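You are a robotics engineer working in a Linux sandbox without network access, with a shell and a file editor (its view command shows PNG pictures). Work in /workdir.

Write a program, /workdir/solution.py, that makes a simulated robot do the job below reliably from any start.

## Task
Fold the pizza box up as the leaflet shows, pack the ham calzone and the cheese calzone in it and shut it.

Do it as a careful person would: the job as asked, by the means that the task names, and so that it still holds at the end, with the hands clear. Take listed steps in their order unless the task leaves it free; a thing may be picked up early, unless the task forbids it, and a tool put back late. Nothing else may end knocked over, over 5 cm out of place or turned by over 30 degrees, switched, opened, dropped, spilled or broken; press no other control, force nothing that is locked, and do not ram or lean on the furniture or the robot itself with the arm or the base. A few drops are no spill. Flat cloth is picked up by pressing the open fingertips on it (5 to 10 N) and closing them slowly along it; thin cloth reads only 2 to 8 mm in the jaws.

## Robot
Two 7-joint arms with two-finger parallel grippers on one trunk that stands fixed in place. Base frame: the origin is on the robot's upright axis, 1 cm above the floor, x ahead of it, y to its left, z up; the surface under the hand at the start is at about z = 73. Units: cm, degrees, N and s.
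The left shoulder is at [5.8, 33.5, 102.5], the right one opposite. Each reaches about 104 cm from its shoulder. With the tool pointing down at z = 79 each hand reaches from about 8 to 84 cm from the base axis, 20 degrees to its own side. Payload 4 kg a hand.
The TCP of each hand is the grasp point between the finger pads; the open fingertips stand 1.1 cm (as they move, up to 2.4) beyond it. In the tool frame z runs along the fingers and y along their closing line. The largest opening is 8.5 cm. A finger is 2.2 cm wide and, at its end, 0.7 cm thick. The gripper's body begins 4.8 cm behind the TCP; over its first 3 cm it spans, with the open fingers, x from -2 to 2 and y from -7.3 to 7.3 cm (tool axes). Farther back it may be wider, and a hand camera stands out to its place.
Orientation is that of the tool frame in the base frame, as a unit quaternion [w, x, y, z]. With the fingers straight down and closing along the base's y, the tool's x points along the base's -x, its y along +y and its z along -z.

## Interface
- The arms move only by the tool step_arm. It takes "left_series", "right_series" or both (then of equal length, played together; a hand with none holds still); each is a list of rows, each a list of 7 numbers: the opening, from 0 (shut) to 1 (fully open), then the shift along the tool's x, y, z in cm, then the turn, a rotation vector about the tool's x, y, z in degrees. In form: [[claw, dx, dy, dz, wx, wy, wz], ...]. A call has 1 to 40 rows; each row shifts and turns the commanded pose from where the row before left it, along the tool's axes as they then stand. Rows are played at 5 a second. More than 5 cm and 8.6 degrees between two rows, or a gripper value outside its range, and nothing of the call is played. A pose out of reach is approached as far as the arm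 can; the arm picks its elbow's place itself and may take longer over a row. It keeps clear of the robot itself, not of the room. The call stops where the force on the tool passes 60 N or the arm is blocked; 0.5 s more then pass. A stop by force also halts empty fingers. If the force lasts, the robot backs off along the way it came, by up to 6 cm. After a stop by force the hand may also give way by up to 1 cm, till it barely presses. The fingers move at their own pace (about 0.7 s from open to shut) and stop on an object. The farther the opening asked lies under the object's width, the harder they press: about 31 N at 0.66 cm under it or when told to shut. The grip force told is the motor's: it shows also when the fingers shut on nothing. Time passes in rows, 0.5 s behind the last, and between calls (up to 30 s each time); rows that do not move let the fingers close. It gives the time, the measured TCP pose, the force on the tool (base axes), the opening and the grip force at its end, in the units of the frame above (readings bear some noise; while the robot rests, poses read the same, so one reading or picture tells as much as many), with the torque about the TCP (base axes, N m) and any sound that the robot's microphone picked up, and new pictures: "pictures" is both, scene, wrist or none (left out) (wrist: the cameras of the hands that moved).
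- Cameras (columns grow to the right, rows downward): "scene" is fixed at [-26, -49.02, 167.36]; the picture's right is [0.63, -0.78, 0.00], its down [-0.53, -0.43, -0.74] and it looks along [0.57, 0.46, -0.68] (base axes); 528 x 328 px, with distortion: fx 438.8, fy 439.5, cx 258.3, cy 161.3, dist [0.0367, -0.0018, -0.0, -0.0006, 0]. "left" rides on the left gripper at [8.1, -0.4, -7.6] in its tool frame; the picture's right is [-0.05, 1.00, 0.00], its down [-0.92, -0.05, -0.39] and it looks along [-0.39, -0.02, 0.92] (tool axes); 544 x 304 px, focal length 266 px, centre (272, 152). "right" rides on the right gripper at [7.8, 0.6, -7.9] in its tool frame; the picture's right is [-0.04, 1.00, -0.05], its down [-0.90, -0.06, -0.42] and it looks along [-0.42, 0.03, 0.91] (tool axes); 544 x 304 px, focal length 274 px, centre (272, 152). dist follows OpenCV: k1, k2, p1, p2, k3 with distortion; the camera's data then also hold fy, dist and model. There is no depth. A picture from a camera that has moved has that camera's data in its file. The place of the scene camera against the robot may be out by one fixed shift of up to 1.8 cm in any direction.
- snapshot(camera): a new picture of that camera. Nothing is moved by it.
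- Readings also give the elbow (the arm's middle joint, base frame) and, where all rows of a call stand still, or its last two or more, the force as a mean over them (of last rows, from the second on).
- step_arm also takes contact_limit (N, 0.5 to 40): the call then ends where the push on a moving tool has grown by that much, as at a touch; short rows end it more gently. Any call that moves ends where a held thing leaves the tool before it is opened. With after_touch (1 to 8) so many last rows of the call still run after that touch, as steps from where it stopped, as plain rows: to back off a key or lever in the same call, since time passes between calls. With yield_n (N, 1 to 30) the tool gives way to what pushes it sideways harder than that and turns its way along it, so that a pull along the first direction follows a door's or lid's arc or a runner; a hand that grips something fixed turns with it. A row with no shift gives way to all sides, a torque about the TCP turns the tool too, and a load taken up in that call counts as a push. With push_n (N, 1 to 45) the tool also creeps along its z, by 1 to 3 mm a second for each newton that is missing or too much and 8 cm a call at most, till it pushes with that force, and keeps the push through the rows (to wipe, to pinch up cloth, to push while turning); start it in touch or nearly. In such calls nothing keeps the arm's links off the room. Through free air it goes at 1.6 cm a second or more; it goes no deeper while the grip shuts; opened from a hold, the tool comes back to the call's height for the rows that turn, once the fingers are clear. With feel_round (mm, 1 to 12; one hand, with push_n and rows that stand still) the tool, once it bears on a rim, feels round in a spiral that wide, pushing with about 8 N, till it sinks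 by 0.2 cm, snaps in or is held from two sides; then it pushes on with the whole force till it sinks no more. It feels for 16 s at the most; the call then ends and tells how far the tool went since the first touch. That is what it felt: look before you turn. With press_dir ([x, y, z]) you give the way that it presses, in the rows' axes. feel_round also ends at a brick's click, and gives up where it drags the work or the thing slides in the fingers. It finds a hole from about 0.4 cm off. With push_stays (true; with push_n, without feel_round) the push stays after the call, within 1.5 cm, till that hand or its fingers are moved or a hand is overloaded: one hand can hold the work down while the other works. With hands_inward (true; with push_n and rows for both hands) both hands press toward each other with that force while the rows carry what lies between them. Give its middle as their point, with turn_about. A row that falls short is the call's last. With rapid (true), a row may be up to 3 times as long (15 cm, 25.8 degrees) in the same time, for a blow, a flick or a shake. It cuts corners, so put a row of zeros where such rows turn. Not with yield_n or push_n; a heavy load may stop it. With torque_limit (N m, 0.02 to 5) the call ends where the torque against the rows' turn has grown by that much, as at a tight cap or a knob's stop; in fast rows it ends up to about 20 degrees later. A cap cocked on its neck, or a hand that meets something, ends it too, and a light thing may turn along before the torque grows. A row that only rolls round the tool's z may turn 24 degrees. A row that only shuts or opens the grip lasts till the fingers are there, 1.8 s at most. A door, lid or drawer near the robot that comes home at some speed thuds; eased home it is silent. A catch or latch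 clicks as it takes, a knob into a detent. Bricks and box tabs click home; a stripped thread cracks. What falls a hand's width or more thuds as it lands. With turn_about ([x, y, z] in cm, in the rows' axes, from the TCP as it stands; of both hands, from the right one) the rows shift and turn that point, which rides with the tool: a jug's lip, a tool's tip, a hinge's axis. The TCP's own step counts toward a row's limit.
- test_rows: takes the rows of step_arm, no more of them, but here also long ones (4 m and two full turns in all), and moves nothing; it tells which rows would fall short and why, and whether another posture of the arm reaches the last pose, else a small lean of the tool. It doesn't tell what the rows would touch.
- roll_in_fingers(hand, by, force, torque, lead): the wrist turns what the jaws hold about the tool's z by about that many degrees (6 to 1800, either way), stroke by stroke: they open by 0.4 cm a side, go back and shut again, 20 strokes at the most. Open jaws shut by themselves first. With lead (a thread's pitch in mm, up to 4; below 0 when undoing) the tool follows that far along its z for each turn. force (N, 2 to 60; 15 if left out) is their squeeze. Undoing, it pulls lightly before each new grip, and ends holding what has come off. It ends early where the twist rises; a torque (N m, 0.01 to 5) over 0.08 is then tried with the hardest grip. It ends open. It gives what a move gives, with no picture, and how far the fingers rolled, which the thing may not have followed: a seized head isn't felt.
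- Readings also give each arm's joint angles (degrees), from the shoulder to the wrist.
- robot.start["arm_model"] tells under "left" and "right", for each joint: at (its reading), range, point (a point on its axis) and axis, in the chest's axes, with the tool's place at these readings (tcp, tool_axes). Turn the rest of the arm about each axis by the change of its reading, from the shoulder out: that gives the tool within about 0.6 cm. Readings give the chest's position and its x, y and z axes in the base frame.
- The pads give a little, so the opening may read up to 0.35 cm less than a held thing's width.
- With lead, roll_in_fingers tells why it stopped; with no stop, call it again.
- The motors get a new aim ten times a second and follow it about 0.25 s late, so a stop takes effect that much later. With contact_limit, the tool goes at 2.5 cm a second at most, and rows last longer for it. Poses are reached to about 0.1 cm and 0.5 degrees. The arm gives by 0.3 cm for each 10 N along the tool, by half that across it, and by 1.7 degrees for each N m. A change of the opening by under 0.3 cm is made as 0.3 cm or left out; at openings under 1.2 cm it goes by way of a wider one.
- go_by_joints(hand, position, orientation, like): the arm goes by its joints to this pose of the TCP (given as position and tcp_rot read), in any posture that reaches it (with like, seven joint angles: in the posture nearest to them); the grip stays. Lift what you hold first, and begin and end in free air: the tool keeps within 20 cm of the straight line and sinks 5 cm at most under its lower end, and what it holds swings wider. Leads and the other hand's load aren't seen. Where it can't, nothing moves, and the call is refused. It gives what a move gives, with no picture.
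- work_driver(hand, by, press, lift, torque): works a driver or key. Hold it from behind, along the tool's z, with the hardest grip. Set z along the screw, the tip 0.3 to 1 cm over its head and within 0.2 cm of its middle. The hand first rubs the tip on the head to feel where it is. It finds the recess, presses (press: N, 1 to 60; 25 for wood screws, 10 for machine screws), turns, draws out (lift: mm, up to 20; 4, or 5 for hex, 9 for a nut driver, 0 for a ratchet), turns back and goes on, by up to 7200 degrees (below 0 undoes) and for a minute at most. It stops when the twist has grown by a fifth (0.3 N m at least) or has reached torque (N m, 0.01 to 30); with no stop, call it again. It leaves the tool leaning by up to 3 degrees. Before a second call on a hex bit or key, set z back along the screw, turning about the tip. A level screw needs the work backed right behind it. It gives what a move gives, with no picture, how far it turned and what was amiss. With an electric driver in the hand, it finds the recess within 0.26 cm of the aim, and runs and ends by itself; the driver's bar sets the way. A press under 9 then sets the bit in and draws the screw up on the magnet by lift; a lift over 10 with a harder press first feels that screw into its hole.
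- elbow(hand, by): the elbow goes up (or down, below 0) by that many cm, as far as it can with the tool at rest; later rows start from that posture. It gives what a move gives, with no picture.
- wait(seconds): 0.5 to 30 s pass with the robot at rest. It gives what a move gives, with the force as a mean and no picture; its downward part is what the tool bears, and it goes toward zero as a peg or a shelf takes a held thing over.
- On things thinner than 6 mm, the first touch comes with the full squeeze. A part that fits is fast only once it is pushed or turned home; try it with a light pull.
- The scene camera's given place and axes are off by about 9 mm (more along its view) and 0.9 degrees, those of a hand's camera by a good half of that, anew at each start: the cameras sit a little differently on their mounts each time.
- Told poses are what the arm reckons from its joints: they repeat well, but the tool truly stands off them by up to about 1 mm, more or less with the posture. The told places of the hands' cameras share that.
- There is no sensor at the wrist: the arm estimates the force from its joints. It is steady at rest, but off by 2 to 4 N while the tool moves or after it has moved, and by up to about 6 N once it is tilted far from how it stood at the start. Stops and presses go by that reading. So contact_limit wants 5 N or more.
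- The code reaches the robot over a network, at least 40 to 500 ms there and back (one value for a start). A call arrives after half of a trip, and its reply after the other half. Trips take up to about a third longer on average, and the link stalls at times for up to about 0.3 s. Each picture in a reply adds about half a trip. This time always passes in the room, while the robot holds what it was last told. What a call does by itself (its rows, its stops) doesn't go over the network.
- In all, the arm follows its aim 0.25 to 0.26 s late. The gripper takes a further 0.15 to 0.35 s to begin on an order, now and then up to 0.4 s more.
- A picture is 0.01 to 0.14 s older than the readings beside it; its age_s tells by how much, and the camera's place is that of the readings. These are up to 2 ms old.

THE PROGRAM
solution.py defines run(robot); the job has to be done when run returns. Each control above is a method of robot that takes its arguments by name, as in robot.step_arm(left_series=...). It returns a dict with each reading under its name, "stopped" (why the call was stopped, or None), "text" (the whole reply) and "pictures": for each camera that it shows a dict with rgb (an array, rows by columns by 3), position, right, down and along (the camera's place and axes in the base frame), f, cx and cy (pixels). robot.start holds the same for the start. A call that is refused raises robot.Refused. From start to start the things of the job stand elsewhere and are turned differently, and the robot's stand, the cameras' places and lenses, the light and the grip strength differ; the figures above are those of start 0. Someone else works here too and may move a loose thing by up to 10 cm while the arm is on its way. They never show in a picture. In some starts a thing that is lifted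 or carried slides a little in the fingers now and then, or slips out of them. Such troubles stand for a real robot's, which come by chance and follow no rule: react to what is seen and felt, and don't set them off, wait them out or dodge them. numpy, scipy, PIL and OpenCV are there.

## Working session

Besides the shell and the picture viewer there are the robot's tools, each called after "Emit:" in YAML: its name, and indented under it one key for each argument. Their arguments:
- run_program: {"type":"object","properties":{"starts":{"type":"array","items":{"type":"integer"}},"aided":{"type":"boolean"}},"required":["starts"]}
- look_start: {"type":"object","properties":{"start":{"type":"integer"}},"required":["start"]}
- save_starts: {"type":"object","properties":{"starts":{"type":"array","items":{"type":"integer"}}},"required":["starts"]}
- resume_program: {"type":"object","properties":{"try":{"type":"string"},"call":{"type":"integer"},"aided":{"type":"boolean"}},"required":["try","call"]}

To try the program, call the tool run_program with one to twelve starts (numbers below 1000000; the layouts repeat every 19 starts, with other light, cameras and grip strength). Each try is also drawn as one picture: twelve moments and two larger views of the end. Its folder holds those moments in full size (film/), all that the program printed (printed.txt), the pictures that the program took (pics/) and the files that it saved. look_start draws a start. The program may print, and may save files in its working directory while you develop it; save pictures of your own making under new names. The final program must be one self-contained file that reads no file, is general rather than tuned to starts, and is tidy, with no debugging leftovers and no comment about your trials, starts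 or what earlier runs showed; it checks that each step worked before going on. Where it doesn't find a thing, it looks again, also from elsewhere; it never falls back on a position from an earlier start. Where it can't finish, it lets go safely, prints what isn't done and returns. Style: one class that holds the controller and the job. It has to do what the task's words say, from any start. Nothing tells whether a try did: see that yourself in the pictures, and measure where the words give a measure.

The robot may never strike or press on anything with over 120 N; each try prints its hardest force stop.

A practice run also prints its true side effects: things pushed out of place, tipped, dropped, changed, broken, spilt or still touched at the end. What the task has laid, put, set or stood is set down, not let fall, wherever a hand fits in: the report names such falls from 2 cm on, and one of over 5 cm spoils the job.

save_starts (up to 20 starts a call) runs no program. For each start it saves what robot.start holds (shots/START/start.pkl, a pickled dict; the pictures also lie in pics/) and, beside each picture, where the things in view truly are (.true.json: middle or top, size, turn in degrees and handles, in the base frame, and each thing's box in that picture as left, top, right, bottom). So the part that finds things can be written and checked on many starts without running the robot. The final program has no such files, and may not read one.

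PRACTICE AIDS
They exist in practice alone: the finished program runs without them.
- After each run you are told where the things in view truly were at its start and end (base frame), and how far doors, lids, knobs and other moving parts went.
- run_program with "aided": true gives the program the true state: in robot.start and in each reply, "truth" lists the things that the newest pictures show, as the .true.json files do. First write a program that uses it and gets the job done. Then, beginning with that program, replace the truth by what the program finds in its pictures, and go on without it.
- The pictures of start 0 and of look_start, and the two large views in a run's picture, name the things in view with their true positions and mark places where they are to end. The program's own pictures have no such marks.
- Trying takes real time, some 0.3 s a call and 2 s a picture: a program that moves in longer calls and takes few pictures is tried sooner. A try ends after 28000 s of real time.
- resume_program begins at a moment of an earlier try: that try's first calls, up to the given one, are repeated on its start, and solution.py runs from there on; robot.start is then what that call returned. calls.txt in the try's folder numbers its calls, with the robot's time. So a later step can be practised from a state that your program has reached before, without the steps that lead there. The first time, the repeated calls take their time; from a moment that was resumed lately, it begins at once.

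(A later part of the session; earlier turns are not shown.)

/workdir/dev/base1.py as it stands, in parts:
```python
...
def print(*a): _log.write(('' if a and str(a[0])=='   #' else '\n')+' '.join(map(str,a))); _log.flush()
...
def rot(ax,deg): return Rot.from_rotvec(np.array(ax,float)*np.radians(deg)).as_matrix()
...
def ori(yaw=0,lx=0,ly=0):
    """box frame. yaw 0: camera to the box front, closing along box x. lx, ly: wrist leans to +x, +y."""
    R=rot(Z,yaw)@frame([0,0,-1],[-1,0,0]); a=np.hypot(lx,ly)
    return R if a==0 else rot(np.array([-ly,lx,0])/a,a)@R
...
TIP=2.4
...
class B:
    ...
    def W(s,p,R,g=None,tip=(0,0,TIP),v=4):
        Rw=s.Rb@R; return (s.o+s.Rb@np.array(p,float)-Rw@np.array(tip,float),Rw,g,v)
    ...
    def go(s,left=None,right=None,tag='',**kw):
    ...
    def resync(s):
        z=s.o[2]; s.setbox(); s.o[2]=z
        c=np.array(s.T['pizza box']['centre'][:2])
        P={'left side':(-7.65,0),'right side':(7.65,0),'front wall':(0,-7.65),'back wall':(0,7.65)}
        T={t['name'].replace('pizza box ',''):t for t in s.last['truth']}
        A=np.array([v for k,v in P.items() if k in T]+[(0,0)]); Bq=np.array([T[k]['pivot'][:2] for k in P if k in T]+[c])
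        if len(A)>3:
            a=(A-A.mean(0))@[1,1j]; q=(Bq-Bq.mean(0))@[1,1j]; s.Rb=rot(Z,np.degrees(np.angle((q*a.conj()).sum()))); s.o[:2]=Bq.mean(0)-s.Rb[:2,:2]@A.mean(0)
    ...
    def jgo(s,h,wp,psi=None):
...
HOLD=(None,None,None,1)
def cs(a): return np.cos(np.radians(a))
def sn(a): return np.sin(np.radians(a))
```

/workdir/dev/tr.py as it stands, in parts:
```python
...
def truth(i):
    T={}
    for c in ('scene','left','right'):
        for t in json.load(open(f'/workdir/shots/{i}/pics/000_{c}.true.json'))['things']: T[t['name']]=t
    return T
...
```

```bash
cd /workdir && cat dev/kin.py dev/tr.py dev/last.sh dev/mont.py; sed -n '/^def main/,$p' solution.py
```

```text
import numpy as np
from scipy.spatial.transform import Rotation as Rot
def rv(v): return Rot.from_rotvec(v).as_matrix()
class Arm:
    def __init__(s,start,h):
        m=start['arm_model'][h]; C=np.array(start['chest axes']).T; c=np.array(start['chest position'])
        s.q0=np.radians(m['at']); s.P=np.array(m['point'])@C.T+c; s.A=np.array(m['axis'])@C.T; s.A/=np.linalg.norm(s.A,axis=1)[:,None]
        s.tcp=C@m['tcp']+c; s.R=C@np.array(m['tool_axes']).T
    def fk(s,q):
        R=np.eye(3); t=np.zeros(3); P=[];A=[]
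        for i in range(7):
            p=R@s.P[i]+t; a=R@s.A[i]; P.append(p);A.append(a); M=rv(a*(q[i]-s.q0[i])); R=M@R; t=M@(t-p)+p
        return R@s.tcp+t,R@s.R,np.array(P),np.array(A)
    def ik(s,p,R,psi,h):
        """postures for a pose at swivel psi (deg, + = elbow to the left)"""
        S=np.array([6,33 if h=='left' else -33,102.47]); a,b=42.08,31.43
        Wc=p-30.95*R[:,2]; d=np.linalg.norm(Wc-S); n=(Wc-S)/d
        if d>a+b-0.3 or d<25: return []
        up=np.array([0,0,1.])-n*n[2]; up/=np.linalg.norm(up); lf=np.cross(up,n)
        l=(a*a-b*b+d*d)/2/d; E=S+l*n+np.sqrt(a*a-l*l)*(up*np.cos(np.radians(psi))+lf*np.sin(np.radians(psi)))
        u=(E-S)/a; f=(Wc-E)/b; y=np.cross(u,f); y/=np.linalg.norm(y)
        A=np.column_stack([np.cross(y,u),y,u]); F=np.column_stack([np.cross(y,f),y,f])
        e1=Rot.from_matrix(A).as_euler('ZYZ'); e2=Rot.from_matrix(F.T@R@np.diag([-1,-1,1])).as_euler('ZYZ')
        sg=np.array([-1,1,1,1,1,1,1] if h=='left' else [1,1,-1,1,-1,1,-1]); out=[]
        fl=lambda e:(e,e*[1,-1,1]+[np.pi,0,np.pi])
        for x1 in fl(e1):
            for x2 in fl(e2):
                q=sg*np.r_[x1,np.arccos(u@f),x2]
                for _ in range(3):
                    pp,RR,P,Ax=s.fk(q); q=q+np.linalg.pinv(np.vstack([np.cross(Ax,pp-P).T/30,Ax.T]),0.01)@np.r_[(p-pp)/30,Rot.from_matrix(R@RR.T).as_rotvec()]
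                out.append((np.degrees(q)+180)%360-180)
        return out
import json,numpy as np,glob
def truth(i):
    T={}
    for c in ('scene','left','right'):
        for t in json.load(open(f'/workdir/shots/{i}/pics/000_{c}.true.json'))['things']: T[t['name']]=t
    return T
def starts(): return sorted([int(p.split('/')[-1]) for p in glob.glob('/workdir/shots/*')],key=lambda i:(i%19,i))
import cv2
def loadpic(p):
    d=json.load(open(p.replace('.png','.json'))); d={k:(np.array(v) if isinstance(v,list) else v) for k,v in d.items()}
    d['rgb']=cv2.imread(p)[:,:,::-1].copy(); return d
def proj(pic,P):
    d=np.asarray(P,float)-pic['position']; z=d@pic['along']; z=np.where(z<1e-3,1e-3,z); x=d@pic['right']/z; y=d@pic['down']/z
    if 'dist' in pic:
        k1,k2,p1,p2,k3=pic['dist']; r=np.minimum(x*x+y*y,3); k=1+k1*r+k2*r*r+k3*r**3
        x,y=x*k+2*p1*x*y+p2*(r+2*x*x),y*k+p1*(r+2*y*y)+2*p2*x*y
    return np.stack([pic['cx']+pic['f']*x,pic['cy']+pic.get('fy',pic['f'])*y],-1)
def ortho(pic,c,yaw,xr,yr,s):
    xs=np.arange(xr[0],xr[1],1/s); ys=np.arange(yr[0],yr[1],1/s)
    Y,X=np.meshgrid(ys,xs); a=np.radians(yaw)
    P=np.stack([c[0]+X*np.cos(a)-Y*np.sin(a),c[1]+X*np.sin(a)+Y*np.cos(a),np.full_like(X,c[2])],-1)
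    uv=(proj(pic,P)-0.5).astype(np.float32)
    return cv2.remap(pic['rgb'],uv[...,0],uv[...,1],cv2.INTER_CUBIC)
import pickle
def replies(d):
    out=[]
    with open(f'/workdir/runs/{d}/replies.pkl','rb') as f:
        while True:
            try: out.append(pickle.load(f))
            except EOFError: return out
#!/bin/bash
# usage: last.sh [npics] [pattern] [cols] [scale]
cd /workdir; date; d=$(ls -dt runs/* | head -1); echo $d; cat $d/log.txt; python3 dev/mont.py v/a.png ${3:-3} ${4:-1} $(ls $d/pics/*${2}.png | tail -${1:-9})
import sys
from PIL import Image, ImageDraw
out=sys.argv[1]; cols=int(sys.argv[2]); sc=float(sys.argv[3]); fs=sys.argv[4:]
ims=[Image.open(f).convert('RGB') for f in fs]
ims=[im.resize((int(im.width*sc),int(im.height*sc)),Image.LANCZOS) for im in ims]
w=max(i.width for i in ims);h=max(i.height for i in ims)
W=Image.new('RGB',(w*cols,h*((len(ims)+cols-1)//cols)))
for j,im in enumerate(ims):
    ImageDraw.Draw(im).text((3,3),'/'.join(fs[j].split('/')[-3:]),fill=(255,0,0))
    W.paste(im,((j%cols)*w,(j//cols)*h))
W.save(out)
def main(robot):
    b=B(robot); W=b.W
    b.o[2]-=0.02; b.resync()
    b.hold('left',(-3,0),ori(0,-20))
    R=ori(90,-3); t=(-1.1,0,TIP)
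    b.jgo('right',W([14,0,9],R))
    b.go(right=[W([14,0,9],R,0)]*3+[W([14,0,1],R,0)],tag='x',pictures='wrist')
    b.go(right=[W([14,0,-1],R,v=0.15)],tag='touch',contact_limit=5)
    p,Rm=b.pose('right'); z=(p+Rm@t)[2]-b.o[2]; print('z',z)
    b.go(right=[W([11,0,z+0.03],R,tip=t,v=0.1)],tag='edge',contact_limit=6)
    p,Rm=b.pose('right'); x=(b.Rb.T@(p+Rm@t-b.o))[0]; print('x',x)
    for pre in (0.1,0.2,0.3,0.4,0.5,0.7,0.9):
        r=4.3-pre
        b.go(right=[W([13,0,1.5],R,tip=t),W([12.5,0,z],R,tip=t,v=0.4),W([x-pre,0,z],R,tip=t,v=0.4),HOLD],tag=f'pre{pre}')
        b.go(right=[W([x-4.3+r*cs(a),0,z+4.3*sn(a)],R,tip=t,v=0.35) for a in (10,20,28)],tag='lift')
        if b.T['right side']['now']>10: break
```

View /workdir/start0/pics/000_scene.png

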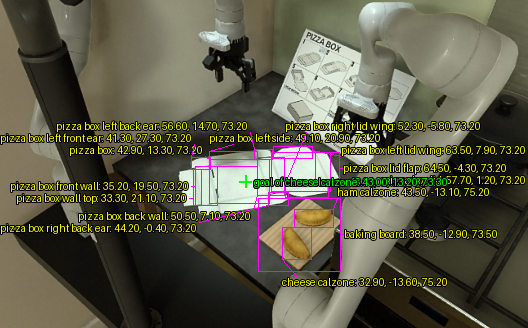

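```bash
cd /workdir && ls v runs/006_start8 runs/006_start8/film runs/006_start8/pics runs/009_start8/pics runs/011_start8/pics; cat runs/011_start8/log.txt; echo; cat runs/009_start8/log.txt | cut -c1-220
```

```text
runs/006_start8:
calls.txt
film
film.png
log.txt
pics
printed.txt
replies.pkl
solution.py

runs/006_start8/film:
00_0s.png
01_7s.png
02_17s.png
03_23s.png
04_28s.png
05_41s.png
06_48s.png
07_60s.png
08_68s.png
09_76s.png
10_100s.png
11_100s.png

runs/006_start8/pics:
000_left.json
000_left.png
000_right.json
000_right.png
000_scene.json
000_scene.png
012_right.json
012_right.png
014_right.json
014_right.png
023_right.json
023_right.png
026_right.json
026_right.png
027_right.json
027_right.png
028_right.json
028_right.png
030_right.json
030_right.png
031_right.json
031_right.png
033_right.json
033_right.png
034_right.json
034_right.png
036_right.json
036_right.png
038_right.json
038_right.png
039_right.json
039_right.png
041_right.json
041_right.png
042_right.json
042_right.png
044_right.json
044_right.png
047_right.json
047_right.png
048_scene.json
048_scene.png

runs/009_start8/pics:
000_left.json
000_left.png
000_right.json
000_right.png
000_scene.json
000_scene.png
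002_left.json
002_left.png
002_right.json
002_right.png
009_left.json
009_left.png
019_left.json
019_left.png
030_left.json
030_left.png

runs/011_start8/pics:
000_left.json
000_left.png
000_right.json
000_right.png
000_scene.json
000_scene.png
007_right.json
007_right.png

v:
a.png
leaflet.png
s0.png
scenes0.png
scenes1.png
   #  ([40.5, 12.3, 74.8], -89.0, 0)
jgo t=7.8 | l tip[-3.  0.  9.] err[0. 0. 0.] F[ 2.  1. -0.] w8.52 oF-0
prehold t=10.3 | l tip[-3.  -0.   1.3] err[-0. -0. -0.] F[-0.  1.  0.] w0.0 oF0   #  ([40.5, 12.3, 74.8], -89.0, 0)
hold t=12.5 | l tip[-3.  -0.   0.3] err[0. 0. 0.] F[-3. -3. 35.] w0.0 oF0   #  ([40.5, 12.3, 74.8], -89.0, 0)
jgo t=27.4 | r tip[14.  -0.1  9. ] err[-0.  -0.1  0. ] F[ 0.  2. -2.] w8.52 oF35
[-21.3  34.4 -62.3  83.7  30.5  80.1 138. ] [  32.8   35.9  -16.6   95.    14.7   53.4 -144.9] [34.7, 35.5, -13.7, 95.0, 12.4, 53.1, -143.2] None
x t=29.8 | r tip[14. -0.  1.] err[ 0. -0.  0.] F[-2.  1. -1.] w0.0 oF36   #  ([40.6, 12.3, 74.8], -89.0, 0)
touch t=32.1 | r tip[14.  -0.1  0. ] err[0. 0. 0.] F[-1.  0. -0.] w0.0 oF35   #  ([40.6, 12.3, 74.8], -89.0, 0)
z -0.017581420377211998
edge t=35.6 | r tip[13.1 -0.1  0.1] err[0. 0. 0.] F[ 1.  1. -1.] w0.0 oF35   #  ([40.6, 12.3, 74.8], -89.0, 0)
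x 11.994331848835401
pre0.1 t=37.8 | r tip[13.1  0.1  0.1] err[0.1 0.1 0.1] F[ 2.  2. -2.] w0.0 oF35   #  ([40.6, 12.3, 74.8], -89.0, 0)
lift t=39.9 | r tip[12.5  0.1  2.1] err[0. 0. 0.] F[-2.  1. -2.] w0.0 oF35   # RS=1 ([40.6, 12.3, 74.8], -89.0, 0)
pre0.2 t=42.3 | r tip[13.1  0.   0. ] err[0.2 0.  0. ] F[ 3. -0.  0.] w0.0 oF34   # RS=1 ([40.6, 12.3, 74.8], -89.0, 0)
lift t=44.5 | r tip[12.5  0.   2.1] err[0.1 0.  0. ] F[-1.  1. -0.] w0.0 oF35   # RS=1 ([40.6, 12.3, 74.8], -89.0, 0)
pre0.3 t=46.9 | r tip[13.1  0.1  0. ] err[0.3 0.1 0. ] F[1. 1. 2.] w0.0 oF34   # RS=1 ([40.6, 12.3, 74.8], -89.0, 0)
lift t=49.1 | r tip[12.3  0.   2.1] err[0. 0. 0.] F[-1.  1. -2.] w0.0 oF34   #  ([40.6, 12.3, 74.8], -89.0, 0)
pre0.4 t=51.4 | r tip[13.1  0.1  0. ] err[ 0.4  0.1 -0. ] F[ 5. -0.  0.] w0.0 oF35   #  ([40.6, 12.3, 74.8], -89.0, 0)
lift t=53.6 | r tip[12.2  0.   2. ] err[ 0.  0. -0.] F[-2.  1. -2.] w0.0 oF35   #  ([40.6, 12.3, 74.8], -89.0, 0)
pre0.5 t=56.0 | r tip[13.1  0.1  0.1] err[0.5 0.1 0. ] F[6. 1. 0.] w0.0 oF34   #  ([40.6, 12.3, 74.8], -89.0, 0)
lift t=58.2 | r tip[12.2  0.   2.1] err[0.1 0.  0.1] F[-1.  1.  0.] w0.0 oF34   #  ([40.6, 12.3, 74.8], -89.0, 0)
pre0.7 t=60.8 | r tip[13.1  0.1  0.1] err[0.7 0.1 0. ] F[8. 1. 2.] w0.0 oF34   #  ([40.6, 12.3, 74.8], -89.0, 0)
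lift t=62.9 | r tip[12.1  0.1  2.1] err[0.1 0.  0. ] F[-1.  1. -1.] w0.0 oF35   #  ([40.6, 12.3, 74.8], -89.0, 0)
pre0.9 t=65.5 | r tip[13.1  0.1  0.1] err[0.9 0.1 0. ] F[11.  1.  3.] w0.0 oF34   #  ([40.6, 12.3, 74.8], -89.0, 0)
lift t=67.7 | r tip[11.9  0.   2.1] err[0.1 0.  0. ] F[-2.  1. -0.] w0.0 oF34   #  ([40.6, 12.3, 74.8], -89.0, 0)
   #  ([40.5, 12.3, 74.8], -89.0, 0)
elbow [22.0, 31.99, 141.38] [5.7, 22.7, -16.1, 78.8, 6.3, 79.3, 158.4] None
elbow t=1.9 oF0 oF2
pre t=4.8 | l tip[-13.9   0.    1. ] err[0. 0. 0.] F[0. 0. 1.] w0.0 | r tip[ 2.  -0.1 10.1] err[ 0.  -0.1  0.1] F[-1.  1. -1.] w0.0   #  ([40.5, 12.3, 74.8], -89.0, 0)
prehold t=6.8 | r tip[2.1 0.1 1.4] err[0.  0.1 0.1] F[ 1.  2. -1.] w0.0 oF1   #  ([40.5, 12.3, 74.8], -89.0, 0)
hold t=9.0 | r tip[1.  0.3 0.3] err[0. 0. 0.] F[13. -3. 26.] w0.0 oF1   #  ([40.7, 12.8, 74.8], -89.0, 0)
side t=10.2 | l tip[-14.1  -0.    1. ] err[ 0. -0.  0.] F[-0.  0.  0.] w0.0 oF26   #  ([40.7, 12.8, 74.8], -89.0, 0)
touch t=12.9 | l tip[-14.   -0.1   0. ] err[0. 0. 0.] F[ 0. -1.  0.] w0.0 oF26   #  ([40.7, 12.9, 74.8], -89.0, 0)
z 0.026666666666670835
pre t=15.1 | l tip[-13.1   0.    0. ] err[-0.6  0.  -0. ] F[-12.   0.   1.] w0.0 oF26   #  ([40.7, 12.9, 74.8], -89.0, 0)
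a10 t=16.5 | l tip[-13.1  -0.    0.5] err[-0.7  0.  -0.1] F[-11.   1.  -1.] w0.0 oF26   # LS=7 ([40.7, 12.9, 74.8], -89.0, 0)
a20 t=17.9 | l tip[-13.    0.    1.1] err[-0.7  0.  -0.2] F[-11.   1.  -2.] w0.0 oF26   # LS=14 ([40.7, 12.9, 74.8], -89.0, 0)
a30 t=19.2 | l tip[-12.8   0.    1.8] err[-0.8  0.  -0.1] F[-14.  -0.   1.] w0.0 oF28   # LS=24 ([40.7, 12.9, 74.8], -89.0, 0)
flat t=23.4 | l tip[-14.   0.   3.] err[-0.  0.  0.] F[2. 1. 0.] w0.0 oF27   # LS=5 ([40.7, 12.9, 74.8], -89.0, 0)
elbow [27.02, 31.58, 138.91] [5.3, 30.1, -6.3, 123.2, 7.4, 27.0, 116.7] None
elbow t=24.3 oF27 oF0
pad t=26.5 | l tip[-10.9   0.    1.1] err[-0.  0.  0.] F[-0.  1.  0.] w4.28 oF27   # LS=5 ([40.7, 13.0, 74.8], -89.0, 0)
touch t=28.8 | l tip[-10.8   0.    0.1] err[0. 0. 0.] F[-1.  1.  0.] w4.28 oF26   # LS=5 ([40.7, 13.0, 74.8], -89.0, 0)
z 0.038215965256057416
pre t=31.0 | l tip[-9.7  0.1  0.1] err[-0.5  0.1  0. ] F[-8.  2.  1.] w4.4 oF27   # LS=6 ([40.7, 13.0, 74.8], -89.0, 0)
a10 t=32.4 | l tip[-9.7  0.1  0.7] err[-0.5  0.1 -0.1] F[-8.  1. -1.] w4.4 oF27   # LS=13 ([40.7, 13.0, 74.8], -89.0, 0)
a20 t=33.8 | l tip[-9.4  0.1  1.3] err[-0.4  0.1 -0.1] F[-8.  2. -2.] w4.4 oF27   # LS=22 ([40.7, 13.0, 74.8], -89.0, 0)
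a30 t=35.1 | l tip[-9.2  0.1  1.8] err[-0.5  0.1 -0.1] F[-8.  1. -1.] w4.4 oF27   # LS=30 ([40.7, 13.0, 74.8], -89.0, 0)
flat t=39.4 | l tip[-14.   0.   3.] err[-0.   0.1  0. ] F[-0.  1. -1.] w0.0 oF29   # LS=8 ([40.7, 13.1, 74.8], -89.0, 0)
elbow [27.21, 32.31, 138.81] [3.3, 30.3, -8.5, 122.9, 9.2, 27.4, 115.5] None
elbow t=40.3 oF28 oF-1
back t=42.5 | l tip[-13.8   0.    1. ] err[-0.  0.  0.] F[-0.  0.  1.] w0.0 oF28   # LS=8 ([40.7, 13.1, 74.8], -89.0, 0)
touch t=45.2 | l tip[-13.6   0.    0. ] err[0. 0. 0.] F[0. 1. 0.] w0.0 oF28   # LS=8 ([40.7, 13.1, 74.8], -89.0, 0)
z 0.015271607567640899
pre t=47.4 | l tip[-13.1   0.1   0.1] err[-1.   0.1  0.1] F[-16.   1.   3.] w0.0 oF28   # LS=8 ([40.7, 13.1, 74.8], -89.0, 0)
a10 t=48.9 | l tip[-12.9   0.1   0.8] err[-0.9  0.1  0.1] F[-13.   2.   3.] w0.0 oF28   # LS=17 ([40.7, 13.1, 74.8], -89.0, 0)
a20 t=50.2 | l tip[-12.7   0.    1.3] err[-0.8  0.1  0. ] F[-12.   2.   2.] w0.0 oF28   # LS=25 ([40.7, 13.1, 74.8], -89.0, 0)
a30 t=51.6 | l tip[-12.3   0.1   2. ] err[-0.7  0.1  0.1] F[-10.   2.   1.] w0.0 oF28   # LS=36 ([40.8, 13.1, 74.8], -89.0, 0)
flat t=55.8 | l tip[-14.1   0.1   3. ] err[-0.1  0.1  0. ] F[1. 1. 0.] w0.0 oF28   # LS=10 ([40.8, 13.1, 74.8], -89.0, 0)
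elbow [27.1, 32.78, 138.89] [1.9, 30.3, -9.9, 123.1, 10.8, 27.4, 113.8] None
elbow t=56.7 oF28 oF0
```

```bash
cd /workdir && python3 - <<'E'
import sys; sys.path.insert(0,'dev')
from tr import *
T=truth(8)
for k,t in T.items(): print(t)
E
```

```text
{'name': 'pizza box', 'centre': [40.5, 12.3, 74.8], 'size': [15.3, 15.3, 0.3], 'yaw': -89.0, 'tilt': 0, 'foot_top_z': [74.7, 75.0], 'box': [440, 0, 544, 124]}
{'name': 'ham calzone', 'centre': [53.9, -9.2, 77.0], 'size': [10.4, 4.8, 2.5], 'yaw': 110.0, 'tilt': 0, 'foot_top_z': [75.7, 78.2], 'box': [310, 129, 378, 166]}
{'name': 'pizza box inside', 'top': [40.7, 12.3, 75.0], 'size': [12.6, 11.6], 'yaw': -89.0}
{'name': 'cheese calzone', 'centre': [43.9, -10.2, 77.0], 'size': [10.4, 4.8, 2.5], 'yaw': -165.0, 'tilt': 0, 'foot_top_z': [75.7, 78.2], 'box': [332, 31, 370, 113]}
{'name': 'baking board', 'centre': [49.1, -10.7, 75.2], 'size': [13.9, 20.4, 1.0], 'yaw': -89.0, 'tilt': 0, 'foot_top_z': [74.7, 75.7], 'box': [284, 31, 404, 177]}
{'name': 'pizza box left back ear', 'centre': [50.2, 22.2, 74.8], 'handles': [[52.0, 21.4, 74.8]], 'moves': 'turns', 'axis': [0.01, -1.0, 0.0], 'pivot': [47.7, 22.3, 74.8], 'now': 0.0, 'shut_open': [90.0, 0.0], 'box': [525, 122, 544, 154]}
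{'name': 'pizza box back wall', 'centre': [50.4, 12.4, 74.8], 'moves': 'turns', 'axis': [0.01, -1.0, 0.0], 'pivot': [48.2, 12.4, 74.8], 'now': -0.0, 'shut_open': [90.0, 0.0], 'box': [430, 116, 540, 151]}
{'name': 'pizza box left lid wing', 'centre': [59.8, 21.4, 74.8], 'handles': [[60.8, 22.5, 74.8]], 'moves': 'turns', 'axis': [1.0, 0.01, 0.0], 'pivot': [59.6, 19.8, 74.8], 'now': 0.0, 'shut_open': [90.0, 0.0], 'box': [485, 154, 530, 220]}
{'name': 'pizza box left side', 'centre': [40.4, 22.1, 74.8], 'moves': 'turns', 'axis': [1.0, 0.01, 0.0], 'pivot': [40.4, 20.0, 74.8], 'now': 0.0, 'shut_open': [90.0, 0.0]}
{'name': 'pizza box lid', 'centre': [59.7, 12.6, 74.8], 'moves': 'turns', 'axis': [0.01, -1.0, 0.0], 'pivot': [52.5, 12.5, 74.8], 'now': -0.0, 'shut_open': [90.0, 0.0], 'box': [405, 144, 523, 223]}
{'name': 'pizza box right back ear', 'centre': [50.4, 2.7, 74.8], 'handles': [[52.2, 3.1, 74.8]], 'moves': 'turns', 'axis': [0.01, -1.0, 0.0], 'pivot': [48.0, 2.5, 74.8], 'now': 0.0, 'shut_open': [90.0, 0.0], 'box': [407, 112, 439, 146]}
{'name': 'pizza box right lid wing', 'centre': [60.1, 3.7, 74.8], 'handles': [[61.0, 2.7, 74.8]], 'moves': 'turns', 'axis': [-1.0, -0.01, 0.0], 'pivot': [59.8, 5.4, 74.8], 'now': 0.0, 'shut_open': [90.0, 0.0], 'box': [389, 147, 432, 215]}
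{'name': 'pizza box lid flap', 'centre': [68.5, 12.7, 74.8], 'handles': [[69.5, 12.7, 74.8]], 'moves': 'turns', 'axis': [0.01, -1.0, 0.0], 'pivot': [66.8, 12.7, 74.8], 'now': 0.0, 'shut_open': [90.0, 0.0], 'box': [408, 218, 481, 237]}
{'name': 'pizza box right side', 'centre': [40.7, 2.5, 74.8], 'moves': 'turns', 'axis': [-1.0, -0.01, 0.0], 'pivot': [40.6, 4.7, 74.8], 'now': 0.0, 'shut_open': [90.0, 0.0], 'box': [412, 0, 484, 114]}
{'name': 'pizza box left front ear', 'centre': [30.4, 22.0, 74.8], 'handles': [[28.3, 21.1, 74.8]], 'moves': 'turns', 'axis': [-0.01, 1.0, 0.0], 'pivot': [33.1, 22.1, 74.8], 'now': -0.0, 'shut_open': [90.0, 0.0]}
{'name': 'pizza box front wall', 'centre': [30.7, 12.2, 74.8], 'moves': 'turns', 'axis': [-0.01, 1.0, 0.0], 'pivot': [32.9, 12.2, 74.8], 'now': -0.0, 'shut_open': [90.0, 0.0]}
```

View /workdir/v/leaflet.png

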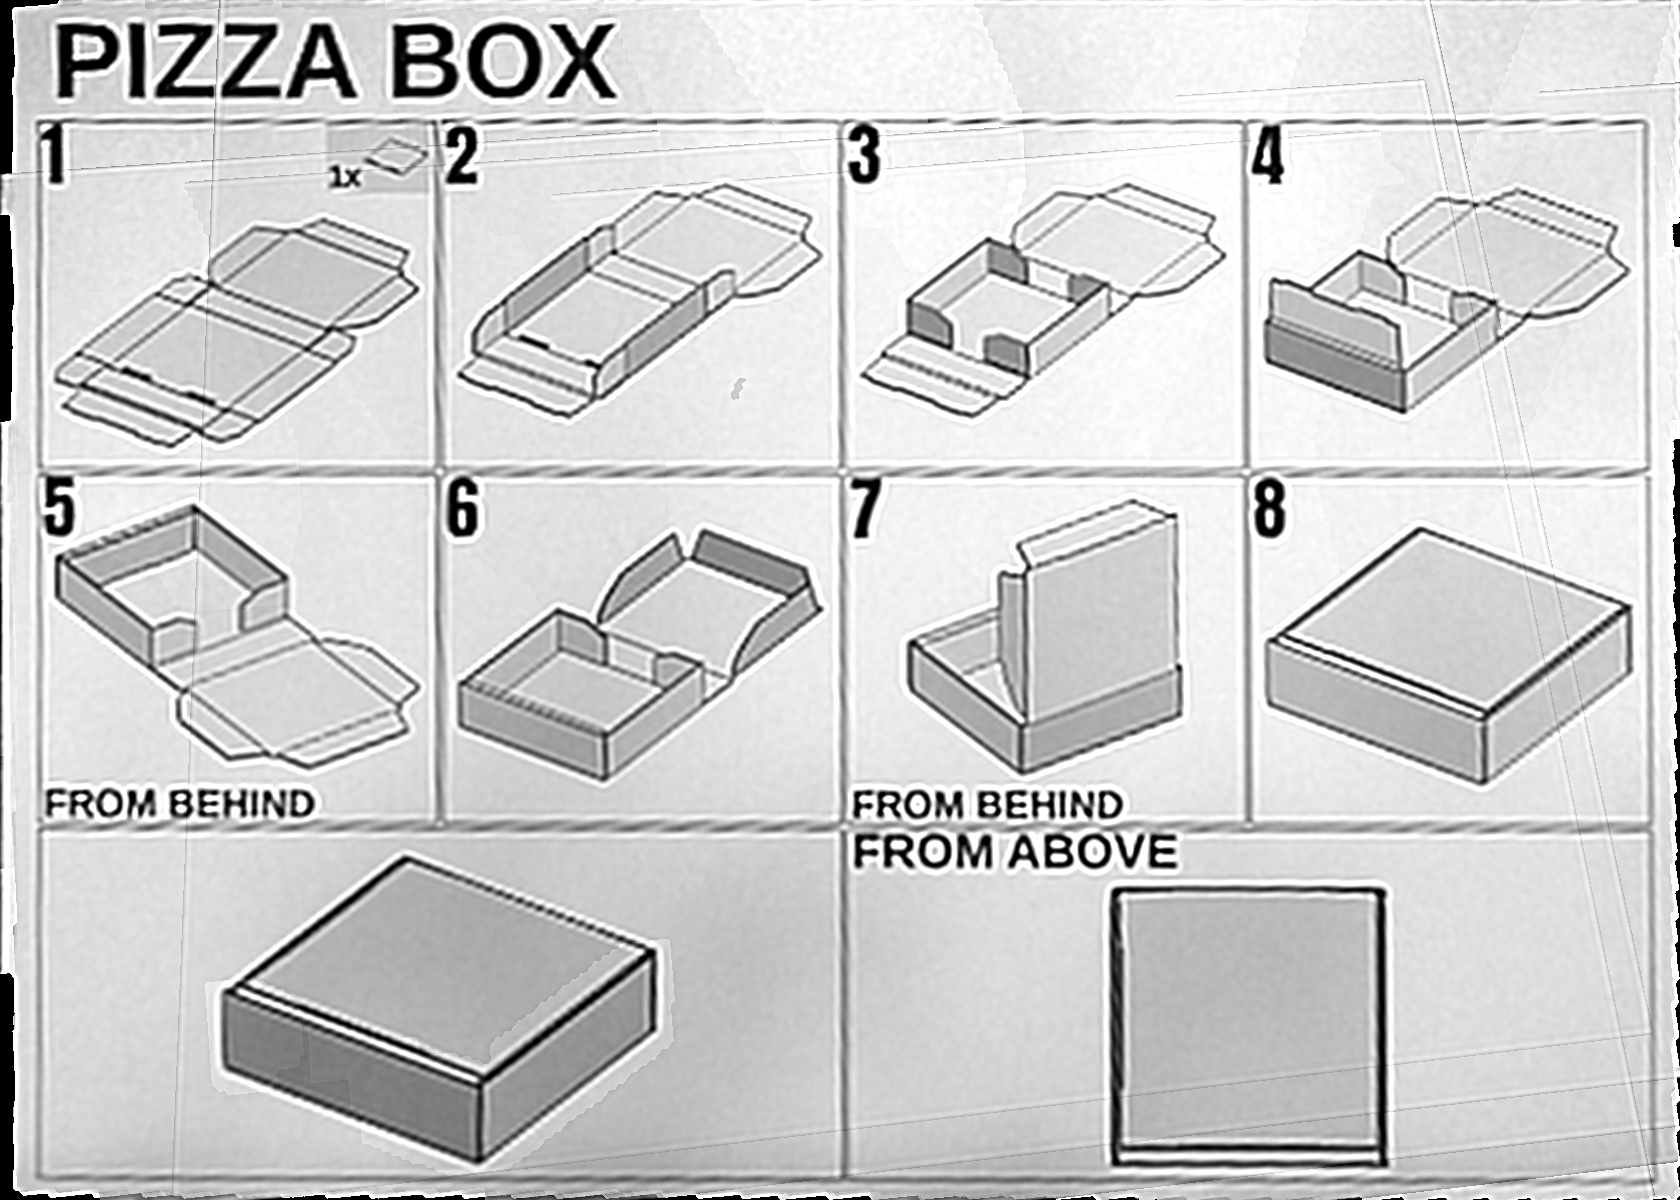

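View /workdir/runs/006_start8/film.png

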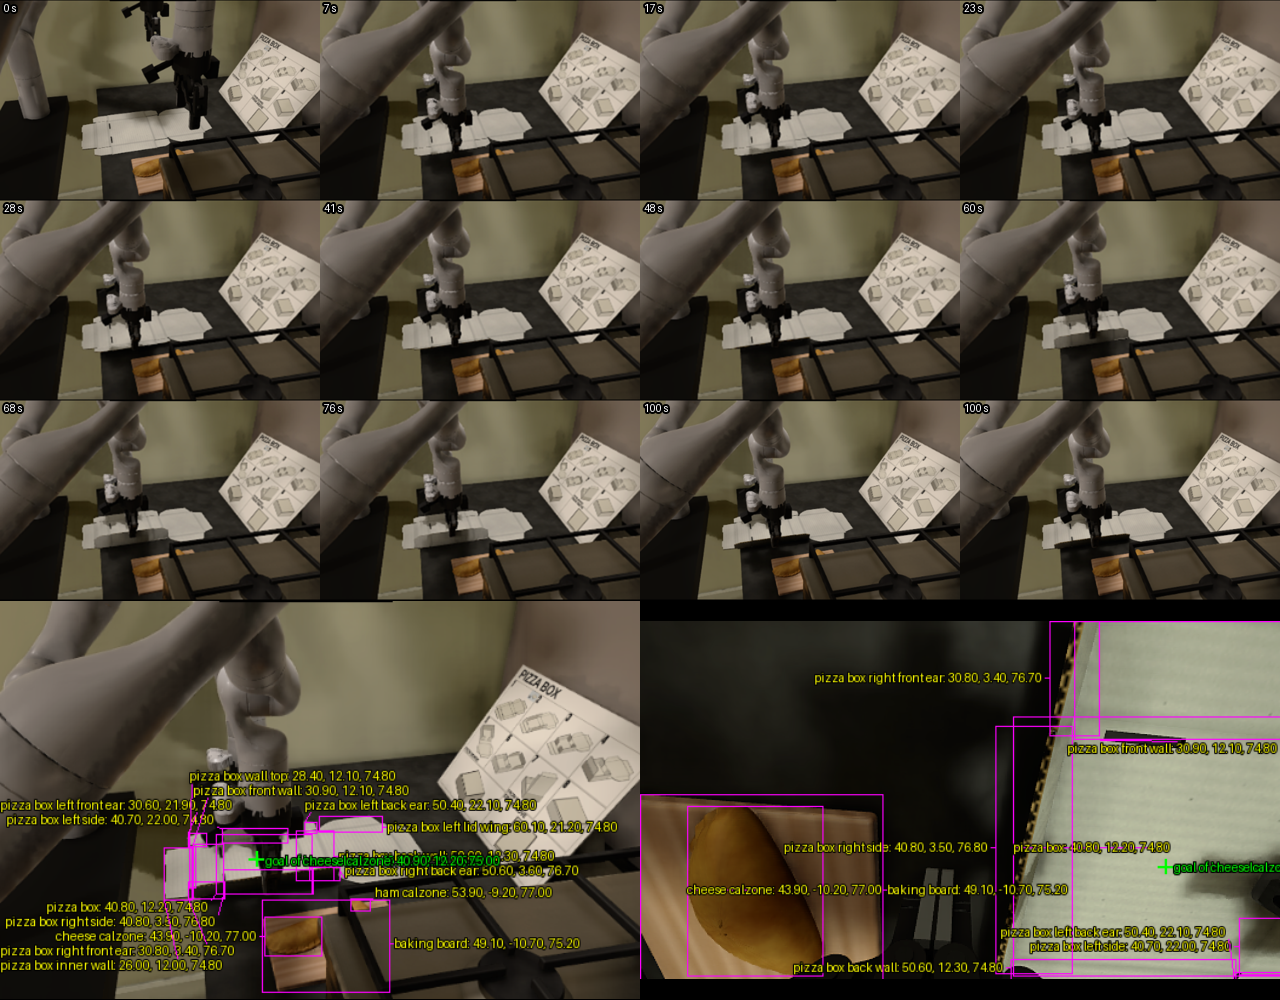

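```bash
cd /workdir && cat runs/011_start8/calls.txt | head -12 | cut -c1-150; cat dev/base1.py > solution.py; cat >> solution.py <<'E'
def main(robot):
    np.set_printoptions(precision=2,suppress=True,linewidth=200)
    b=B(robot); W=b.W
    b.o[2]-=0.02; b.resync()
    def trial(lean,z,pre,v,A=(4,8,14,20)):
        R=ori(90,lean); t=(-1.1,0,TIP); x=11.97
        z=z+max(0,2.2*sn(lean))
        r=4.3-pre
        print('== lean',lean,'z',z,'pre',pre,'v',v)
        b.go(right=[W([13,0,1.5],R,tip=t),W([12.5,0,z],R,tip=t,v=0.5),W([x-pre,0,z],R,tip=t,v=0.5),HOLD],tag=f'pre')
        for a in A:
            b.go(right=[W([x-4.3+r*cs(a),0,z+r*sn(a)],R,tip=t,v=v)],tag=f'a{a}')
            if a>6 and b.T['right side']['now']<1: break
    trial(-3,-0.02,0.7,0.2)
    trial(0,-0.02,0.7,0.2)
    trial(0,-0.2,0.7,0.2)
    trial(2,-0.2,0.7,0.2)
    trial(0,-0.2,0.4,0.2)
    trial(0,-0.2,1.1,0.2)
    trial(0,-0.2,0.7,0.35,(20,))
    trial(0,-0.2,0.7,0.1,(20,))
    trial(0,-0.2,0.7,1.5,(20,))
E
```

```text
1 7.8 s go_by_joints
2 10.3 s step_arm
3 12.5 s step_arm
4 27.4 s go_by_joints
5 29.8 s step_arm
6 32.1 s step_arm
7 35.6 s step_arm
8 37.8 s step_arm
9 39.9 s step_arm
10 42.3 s step_arm
11 44.5 s step_arm
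12 46.9 s step_arm
```

Emit:
resume_program:
  try: "011_start8"
  call: 5
  aided: true

```text
start 8: the program ran to its end; ended at 81 s after 36 calls; force stops 0; side effects: pizza box is still touched; pizza box right side is still touched; picture: runs/012_start8/film.png
truly, at the start (base frame, cm): pizza box middle [40.5, 12.3, 74.8], turned -89.0 degrees; ham calzone middle [53.9, -9.2, 77.0], turned 110.0 degrees; pizza box inside top [40.7, 12.3, 75.0], turned -89.0 degrees; cheese calzone middle [43.9, -10.2, 77.0], turned -165.0 degrees; baking board middle [49.1, -10.7, 75.2], turned -89.0 degrees; pizza box left back ear middle [50.2, 22.2, 74.8], turned to 0.0 degrees (shut 90.0, open 0.0); pizza box back wall middle [50.4, 12.4, 74.8], turned to -0.0 degrees (shut 90.0, open 0.0); pizza box left lid wing middle [59.8, 21.4, 74.8], turned to 0.0 degrees (shut 90.0, open 0.0); pizza box left side middle [40.4, 22.1, 74.8], turned to 0.0 degrees (shut 90.0, open 0.0); pizza box lid middle [59.7, 12.6, 74.8], turned to -0.0 degrees (shut 90.0, open 0.0); pizza box right back ear middle [50.4, 2.7, 74.8], turned to 0.0 degrees (shut 90.0, open 0.0); pizza box right lid wing middle [60.1, 3.7, 74.8], turned to 0.0 degrees (shut 90.0, open 0.0); pizza box lid flap middle [68.5, 12.7, 74.8], turned to 0.0 degrees (shut 90.0, open 0.0); pizza box right side middle [40.7, 2.5, 74.8], turned to 0.0 degrees (shut 90.0, open 0.0); pizza box left front ear middle [30.4, 22.0, 74.8], turned to -0.0 degrees (shut 90.0, open 0.0); pizza box front wall middle [30.7, 12.2, 74.8], turned to -0.0 degrees (shut 90.0, open 0.0)
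truly, at the end (base frame, cm): pizza box middle [40.6, 12.4, 74.8], turned -89.0 degrees; ham calzone middle [53.9, -9.2, 77.0], turned 110.0 degrees; pizza box inside top [40.8, 12.4, 75.0], turned -89.0 degrees; cheese calzone middle [43.9, -10.2, 77.0], turned -165.0 degrees; pizza box right side middle [40.8, 2.6, 75.2], turned to 8.9 degrees (shut 90.0, open 0.0); pizza box left side middle [40.5, 22.2, 74.8], turned to 0.0 degrees (shut 90.0, open 0.0); pizza box right back ear middle [50.5, 2.7, 75.2], turned to 0.0 degrees (shut 90.0, open 0.0); pizza box back wall middle [50.5, 12.5, 74.8], turned to 0.0 degrees (shut 90.0, open 0.0); pizza box front wall middle [30.8, 12.2, 74.8], turned to 0.0 degrees (shut 90.0, open 0.0); pizza box right front ear middle [30.7, 2.5, 75.2], turned to 0.0 degrees (shut 90.0, open 0.0); pizza box left back ear middle [50.3, 22.3, 74.8], turned to 0.0 degrees (shut 90.0, open 0.0); pizza box left front ear middle [30.5, 22.0, 74.8], turned to 0.0 degrees (shut 90.0, open 0.0); pizza box wall top middle [28.3, 12.2, 74.8], turned to -0.0 degrees (shut 90.0, open 0.0); baking board middle [49.1, -10.7, 75.2], turned -89.0 degrees; pizza box inner wall middle [25.9, 12.2, 74.8], turned to -0.0 degrees (shut 90.0, open 0.0); pizza box lid middle [59.8, 12.6, 74.8], turned to -0.0 degrees (shut 90.0, open 0.0)
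truly, parts that move: pizza box left back ear turns from 90 (shut) to 0 (open) degrees: 0 at the start, 0 to 0 on the way, 0 at the end; pizza box back wall turns from 90 (shut) to 0 (open) degrees: -0 at the start, -0 to -0 on the way, 0 at the end; pizza box left lid wing turns from 90 (shut) to 0 (open) degrees: 0 at the start, 0 to 0 on the way, 0 at the end; pizza box left side turns from 90 (shut) to 0 (open) degrees: 0 at the start, 0 to 0 on the way, 0 at the end; pizza box lid turns from 90 (shut) to 0 (open) degrees: -0 at the start, -0 to -0 on the way, -0 at the end; pizza box right back ear turns from 90 (shut) to 0 (open) degrees: 0 at the start, 0 to 0 on the way, 0 at the end; pizza box right lid wing turns from 90 (shut) to 0 (open) degrees: 0 at the start, 0 to 0 on the way, 0 at the end; pizza box lid flap turns from 90 (shut) to 0 (open) degrees: 0 at the start, 0 to 0 on the way, 0 at the end
```

```bash
cd /workdir && d=$(ls -dt runs/* | head -1); echo $d; cat $d/log.txt | cut -c1-130
```

```text
runs/012_start8
   #  ([40.6, 12.3, 74.8], -89.0, 0)
== lean -3 z -0.02 pre 0.7 v 0.2
pre t=32.2 | r tip[13.04  0.02  0.07] err[0.65 0.02 0.03] F[ 8. -0.  3.] w0.0 oF35   #  ([40.6, 12.3, 74.8], -89.0, 0)
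a4 t=33.1 | r tip[13.04  0.02  0.1 ] err[ 0.65  0.02 -0.19] F[ 8.  1. -1.] w0.0 oF35   #  ([40.6, 12.3, 74.8], -89.0, 0)
a8 t=34.1 | r tip[13.02  0.01  0.38] err[ 0.65  0.01 -0.16] F[ 8.  2. -2.] w0.0 oF35   # RS=4 ([40.6, 12.3, 74.8], -89.0, 0)
a14 t=35.1 | r tip[12.99 -0.    0.69] err[ 0.7   0.   -0.22] F[ 8.  2. -3.] w0.0 oF35   # RS=8 ([40.6, 12.3, 74.8], -89.0, 0)
a20 t=36.1 | r tip[12.93 -0.    1.  ] err[ 0.74  0.   -0.27] F[ 9.  2. -3.] w0.0 oF35   # RS=12 ([40.6, 12.3, 74.8], -89.0, 0)
== lean 0 z -0.02 pre 0.7 v 0.2
pre t=38.4 | r tip[13.01 -0.02  0.04] err[ 0.61 -0.02  0.06] F[ 7.  0. -0.] w0.0 oF35   #  ([40.6, 12.3, 74.8], -89.0, 0)
a4 t=39.4 | r tip[13.   -0.01  0.08] err[ 0.61 -0.01 -0.15] F[ 7.  1. -4.] w0.0 oF35   # RS=1 ([40.6, 12.3, 74.8], -89.0, 0)
a8 t=40.4 | r tip[13.   -0.    0.26] err[ 0.64  0.   -0.22] F[ 6.  1. -4.] w0.0 oF35   # RS=3 ([40.6, 12.3, 74.8], -89.0, 0)
a14 t=41.4 | r tip[12.97  0.    0.58] err[ 0.67  0.01 -0.27] F[ 7.  1. -5.] w0.0 oF35   # RS=7 ([40.6, 12.3, 74.8], -89.0, 0)
a20 t=42.5 | r tip[12.2  -0.07  1.23] err[ 0.05 -0.07  0.02] F[-1.  2. -1.] w0.0 oF35   #  ([40.6, 12.3, 74.8], -89.0, 0)
== lean 0 z -0.2 pre 0.7 v 0.2
pre t=44.9 | r tip[13.01  0.03  0.02] err[0.61 0.03 0.22] F[8. 1. 6.] w0.0 oF34   #  ([40.6, 12.3, 74.8], -89.0, 0)
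a4 t=45.9 | r tip[13.    0.03  0.02] err[ 0.61  0.03 -0.03] F[8. 2. 2.] w0.0 oF35   #  ([40.6, 12.3, 74.8], -89.0, 0)
a8 t=46.9 | r tip[13.    0.02  0.16] err[ 0.63  0.02 -0.14] F[ 7.  3. -1.] w0.0 oF35   # RS=2 ([40.6, 12.3, 74.8], -89.0, 0)
a14 t=47.8 | r tip[12.99  0.01  0.43] err[ 0.69  0.01 -0.24] F[ 9.  2. -1.] w0.0 oF35   # RS=6 ([40.6, 12.3, 74.8], -89.0, 0)
a20 t=48.8 | r tip[12.94  0.04  0.74] err[ 0.75  0.04 -0.29] F[ 9.  3. -2.] w0.0 oF35   # RS=10 ([40.6, 12.3, 74.8], -89.0, 0)
== lean 2 z -0.12322110725449788 pre 0.7 v 0.2
pre t=51.2 | r tip[12.98  0.08  0.03] err[0.59 0.08 0.19] F[7. 0. 4.] w0.0 oF35   #  ([40.6, 12.3, 74.8], -89.0, 0)
a4 t=52.2 | r tip[12.99  0.08  0.03] err[ 0.6   0.09 -0.06] F[ 7.  1. -1.] w0.0 oF35   #  ([40.6, 12.3, 74.8], -89.0, 0)
a8 t=53.1 | r tip[13.    0.11  0.16] err[ 0.63  0.12 -0.18] F[ 7.  2. -3.] w0.0 oF35   # RS=2 ([40.6, 12.3, 74.8], -89.0, 0)
a14 t=54.1 | r tip[12.98  0.08  0.49] err[ 0.69  0.09 -0.22] F[ 6.  3. -4.] w0.0 oF35   # RS=6 ([40.6, 12.3, 74.8], -89.0, 0)
a20 t=55.1 | r tip[12.92  0.09  0.75] err[ 0.74  0.1  -0.32] F[ 7.  3. -5.] w0.0 oF35   # RS=10 ([40.6, 12.3, 74.8], -89.0, 0)
== lean 0 z -0.2 pre 0.4 v 0.2
pre t=57.3 | r tip[13.01  0.04 -0.02] err[0.33 0.04 0.18] F[4. 1. 5.] w0.0 oF34   #  ([40.6, 12.3, 74.8], -89.0, 0)
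a4 t=58.3 | r tip[13.01  0.03 -0.02] err[ 0.34  0.03 -0.1 ] F[2. 2. 0.] w0.0 oF35   #  ([40.6, 12.3, 74.8], -89.0, 0)
a8 t=59.3 | r tip[12.99  0.02  0.24] err[ 0.35  0.02 -0.11] F[ 3.  2. -2.] w0.0 oF35   # RS=3 ([40.6, 12.3, 74.8], -89.0, 0)
a14 t=60.5 | r tip[12.59  0.02  0.7 ] err[ 0.04  0.02 -0.05] F[-1.  0. -0.] w0.0 oF34   # RS=1 ([40.6, 12.3, 74.8], -89.0, 0)
a20 t=61.7 | r tip[12.56  0.03  1.12] err[ 0.14  0.03 -0.02] F[-1.  1. -1.] w0.0 oF35   # RS=1 ([40.6, 12.3, 74.8], -89.0, 0)
== lean 0 z -0.2 pre 1.1 v 0.2
pre t=64.2 | r tip[13.    0.03  0.01] err[0.99 0.04 0.21] F[14. -1.  7.] w0.0 oF34   # RS=1 ([40.6, 12.3, 74.8], -89.0, 0)
a4 t=65.2 | r tip[12.99  0.04  0.02] err[ 0.99  0.05 -0.01] F[13. -0.  3.] w0.0 oF35   # RS=1 ([40.6, 12.3, 74.8], -89.0, 0)
a8 t=66.2 | r tip[12.99  0.04  0.02] err[ 1.    0.05 -0.23] F[12.  1. -0.] w0.0 oF35   # RS=1 ([40.6, 12.3, 74.8], -89.0, 0)
a14 t=67.2 | r tip[12.98  0.04  0.21] err[ 1.06  0.05 -0.37] F[11.  2. -2.] w0.0 oF35   # RS=4 ([40.6, 12.3, 74.8], -89.0, 0)
a20 t=68.1 | r tip[12.94  0.03  0.52] err[ 1.11  0.04 -0.38] F[12.  2. -3.] w0.0 oF35   # RS=8 ([40.6, 12.3, 74.8], -89.0, 0)
== lean 0 z -0.2 pre 0.7 v 0.35
pre t=70.5 | r tip[12.98  0.03  0.01] err[0.59 0.03 0.21] F[7. 2. 6.] w0.0 oF34   #  ([40.6, 12.3, 74.8], -89.0, 0)
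a20 t=71.9 | r tip[12.93  0.02  0.71] err[ 0.75  0.02 -0.32] F[ 6.  3. -4.] w0.0 oF34   # RS=9 ([40.6, 12.3, 74.8], -89.0, 0)
== lean 0 z -0.2 pre 0.7 v 0.1
pre t=74.3 | r tip[13.01  0.07 -0.  ] err[0.62 0.07 0.2 ] F[ 5. -0.  5.] w0.0 oF34   #  ([40.6, 12.3, 74.8], -89.0, 0)
a20 t=77.5 | r tip[12.92  0.08  0.64] err[ 0.74  0.08 -0.39] F[ 7.  1. -4.] w0.0 oF35   # RS=9 ([40.6, 12.4, 74.8], -89.0, 0)
== lean 0 z -0.2 pre 0.7 v 1.5
pre t=79.8 | r tip[12.97  0.08  0.01] err[0.58 0.08 0.21] F[8. 0. 8.] w0.0 oF34   #  ([40.6, 12.4, 74.8], -89.0, 0)
a20 t=80.6 | r tip[12.93  0.05  0.66] err[ 0.75  0.05 -0.37] F[ 7.  3. -3.] w0.0 oF35   # RS=9 ([40.6, 12.4, 74.8], -89.0, 0)
```

```bash
cd /workdir && cat >> dev/base1.py <<'E'
def ext(w): return 2.4+5.715*(np.sqrt(1-(w/11.43-0.103)**2)-0.9947)
def pinchwp(b,hinge,out,L,R0,a,th,sq,depth,v=0.5):
    out=np.array([*out,0.]); H=np.array([*hinge,0.]); ax=np.cross(out,Z)
    E=np.array([L*cs(th)+.15*sn(th),.15+L*sn(th)-.15*cs(th)]); P=np.array([-a-.7,.3]); d=E-P
    be=np.degrees(np.arctan2(d[1],d[0])); w=np.hypot(*d)-.7; sg=np.sign(R0[:,1]@out)
    wr=w-min(sq,0)
    return b.W(H+out*P[0]+Z*(P[1]-depth),rot(ax,be)@R0,min(1,(w-sq)/8.5),tip=(0,-sg*(w/2+.7),ext(wr)),v=v)
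E
cat dev/base1.py > solution.py; cat >> solution.py <<'E'
def main(robot):
    np.set_printoptions(precision=2,suppress=True,linewidth=200)
    b=B(robot); W=b.W
    b.o[2]-=0.02; b.resync()
    P=lambda th,sq,depth,v=0.5: pinchwp(b,(-7.65,0),(-1,0),4.3,ori(0),2.5,th,sq,depth,v)
    b.jgo('left',P(0,-1.2,-8))
    b.go(left=[P(0,-1.2,-8)]*2+[P(0,-1.2,-1,3),P(0,-1.2,0.3)],tag='down',pictures='wrist')
    b.go(left=[P(0,-1.2,0.8)],tag='press')
    b.go(left=[P(0,0.4,0.8)]*3,tag='sq',pictures='wrist')
    for th in (8,16,24,32,40,50,60):
        b.go(left=[P(th-4,0.4,0.8),P(th,0.4,0.8)],tag=f'th{th}',pictures='wrist' if th in(24,40,60) else 'none')
    b.go(left=[P(60,-1.5,0.8)]*3+[P(30,-1.5,0.3),P(0,-1.5,-1)],tag='rel',pictures='wrist')
E
```

```text
(no output)
```

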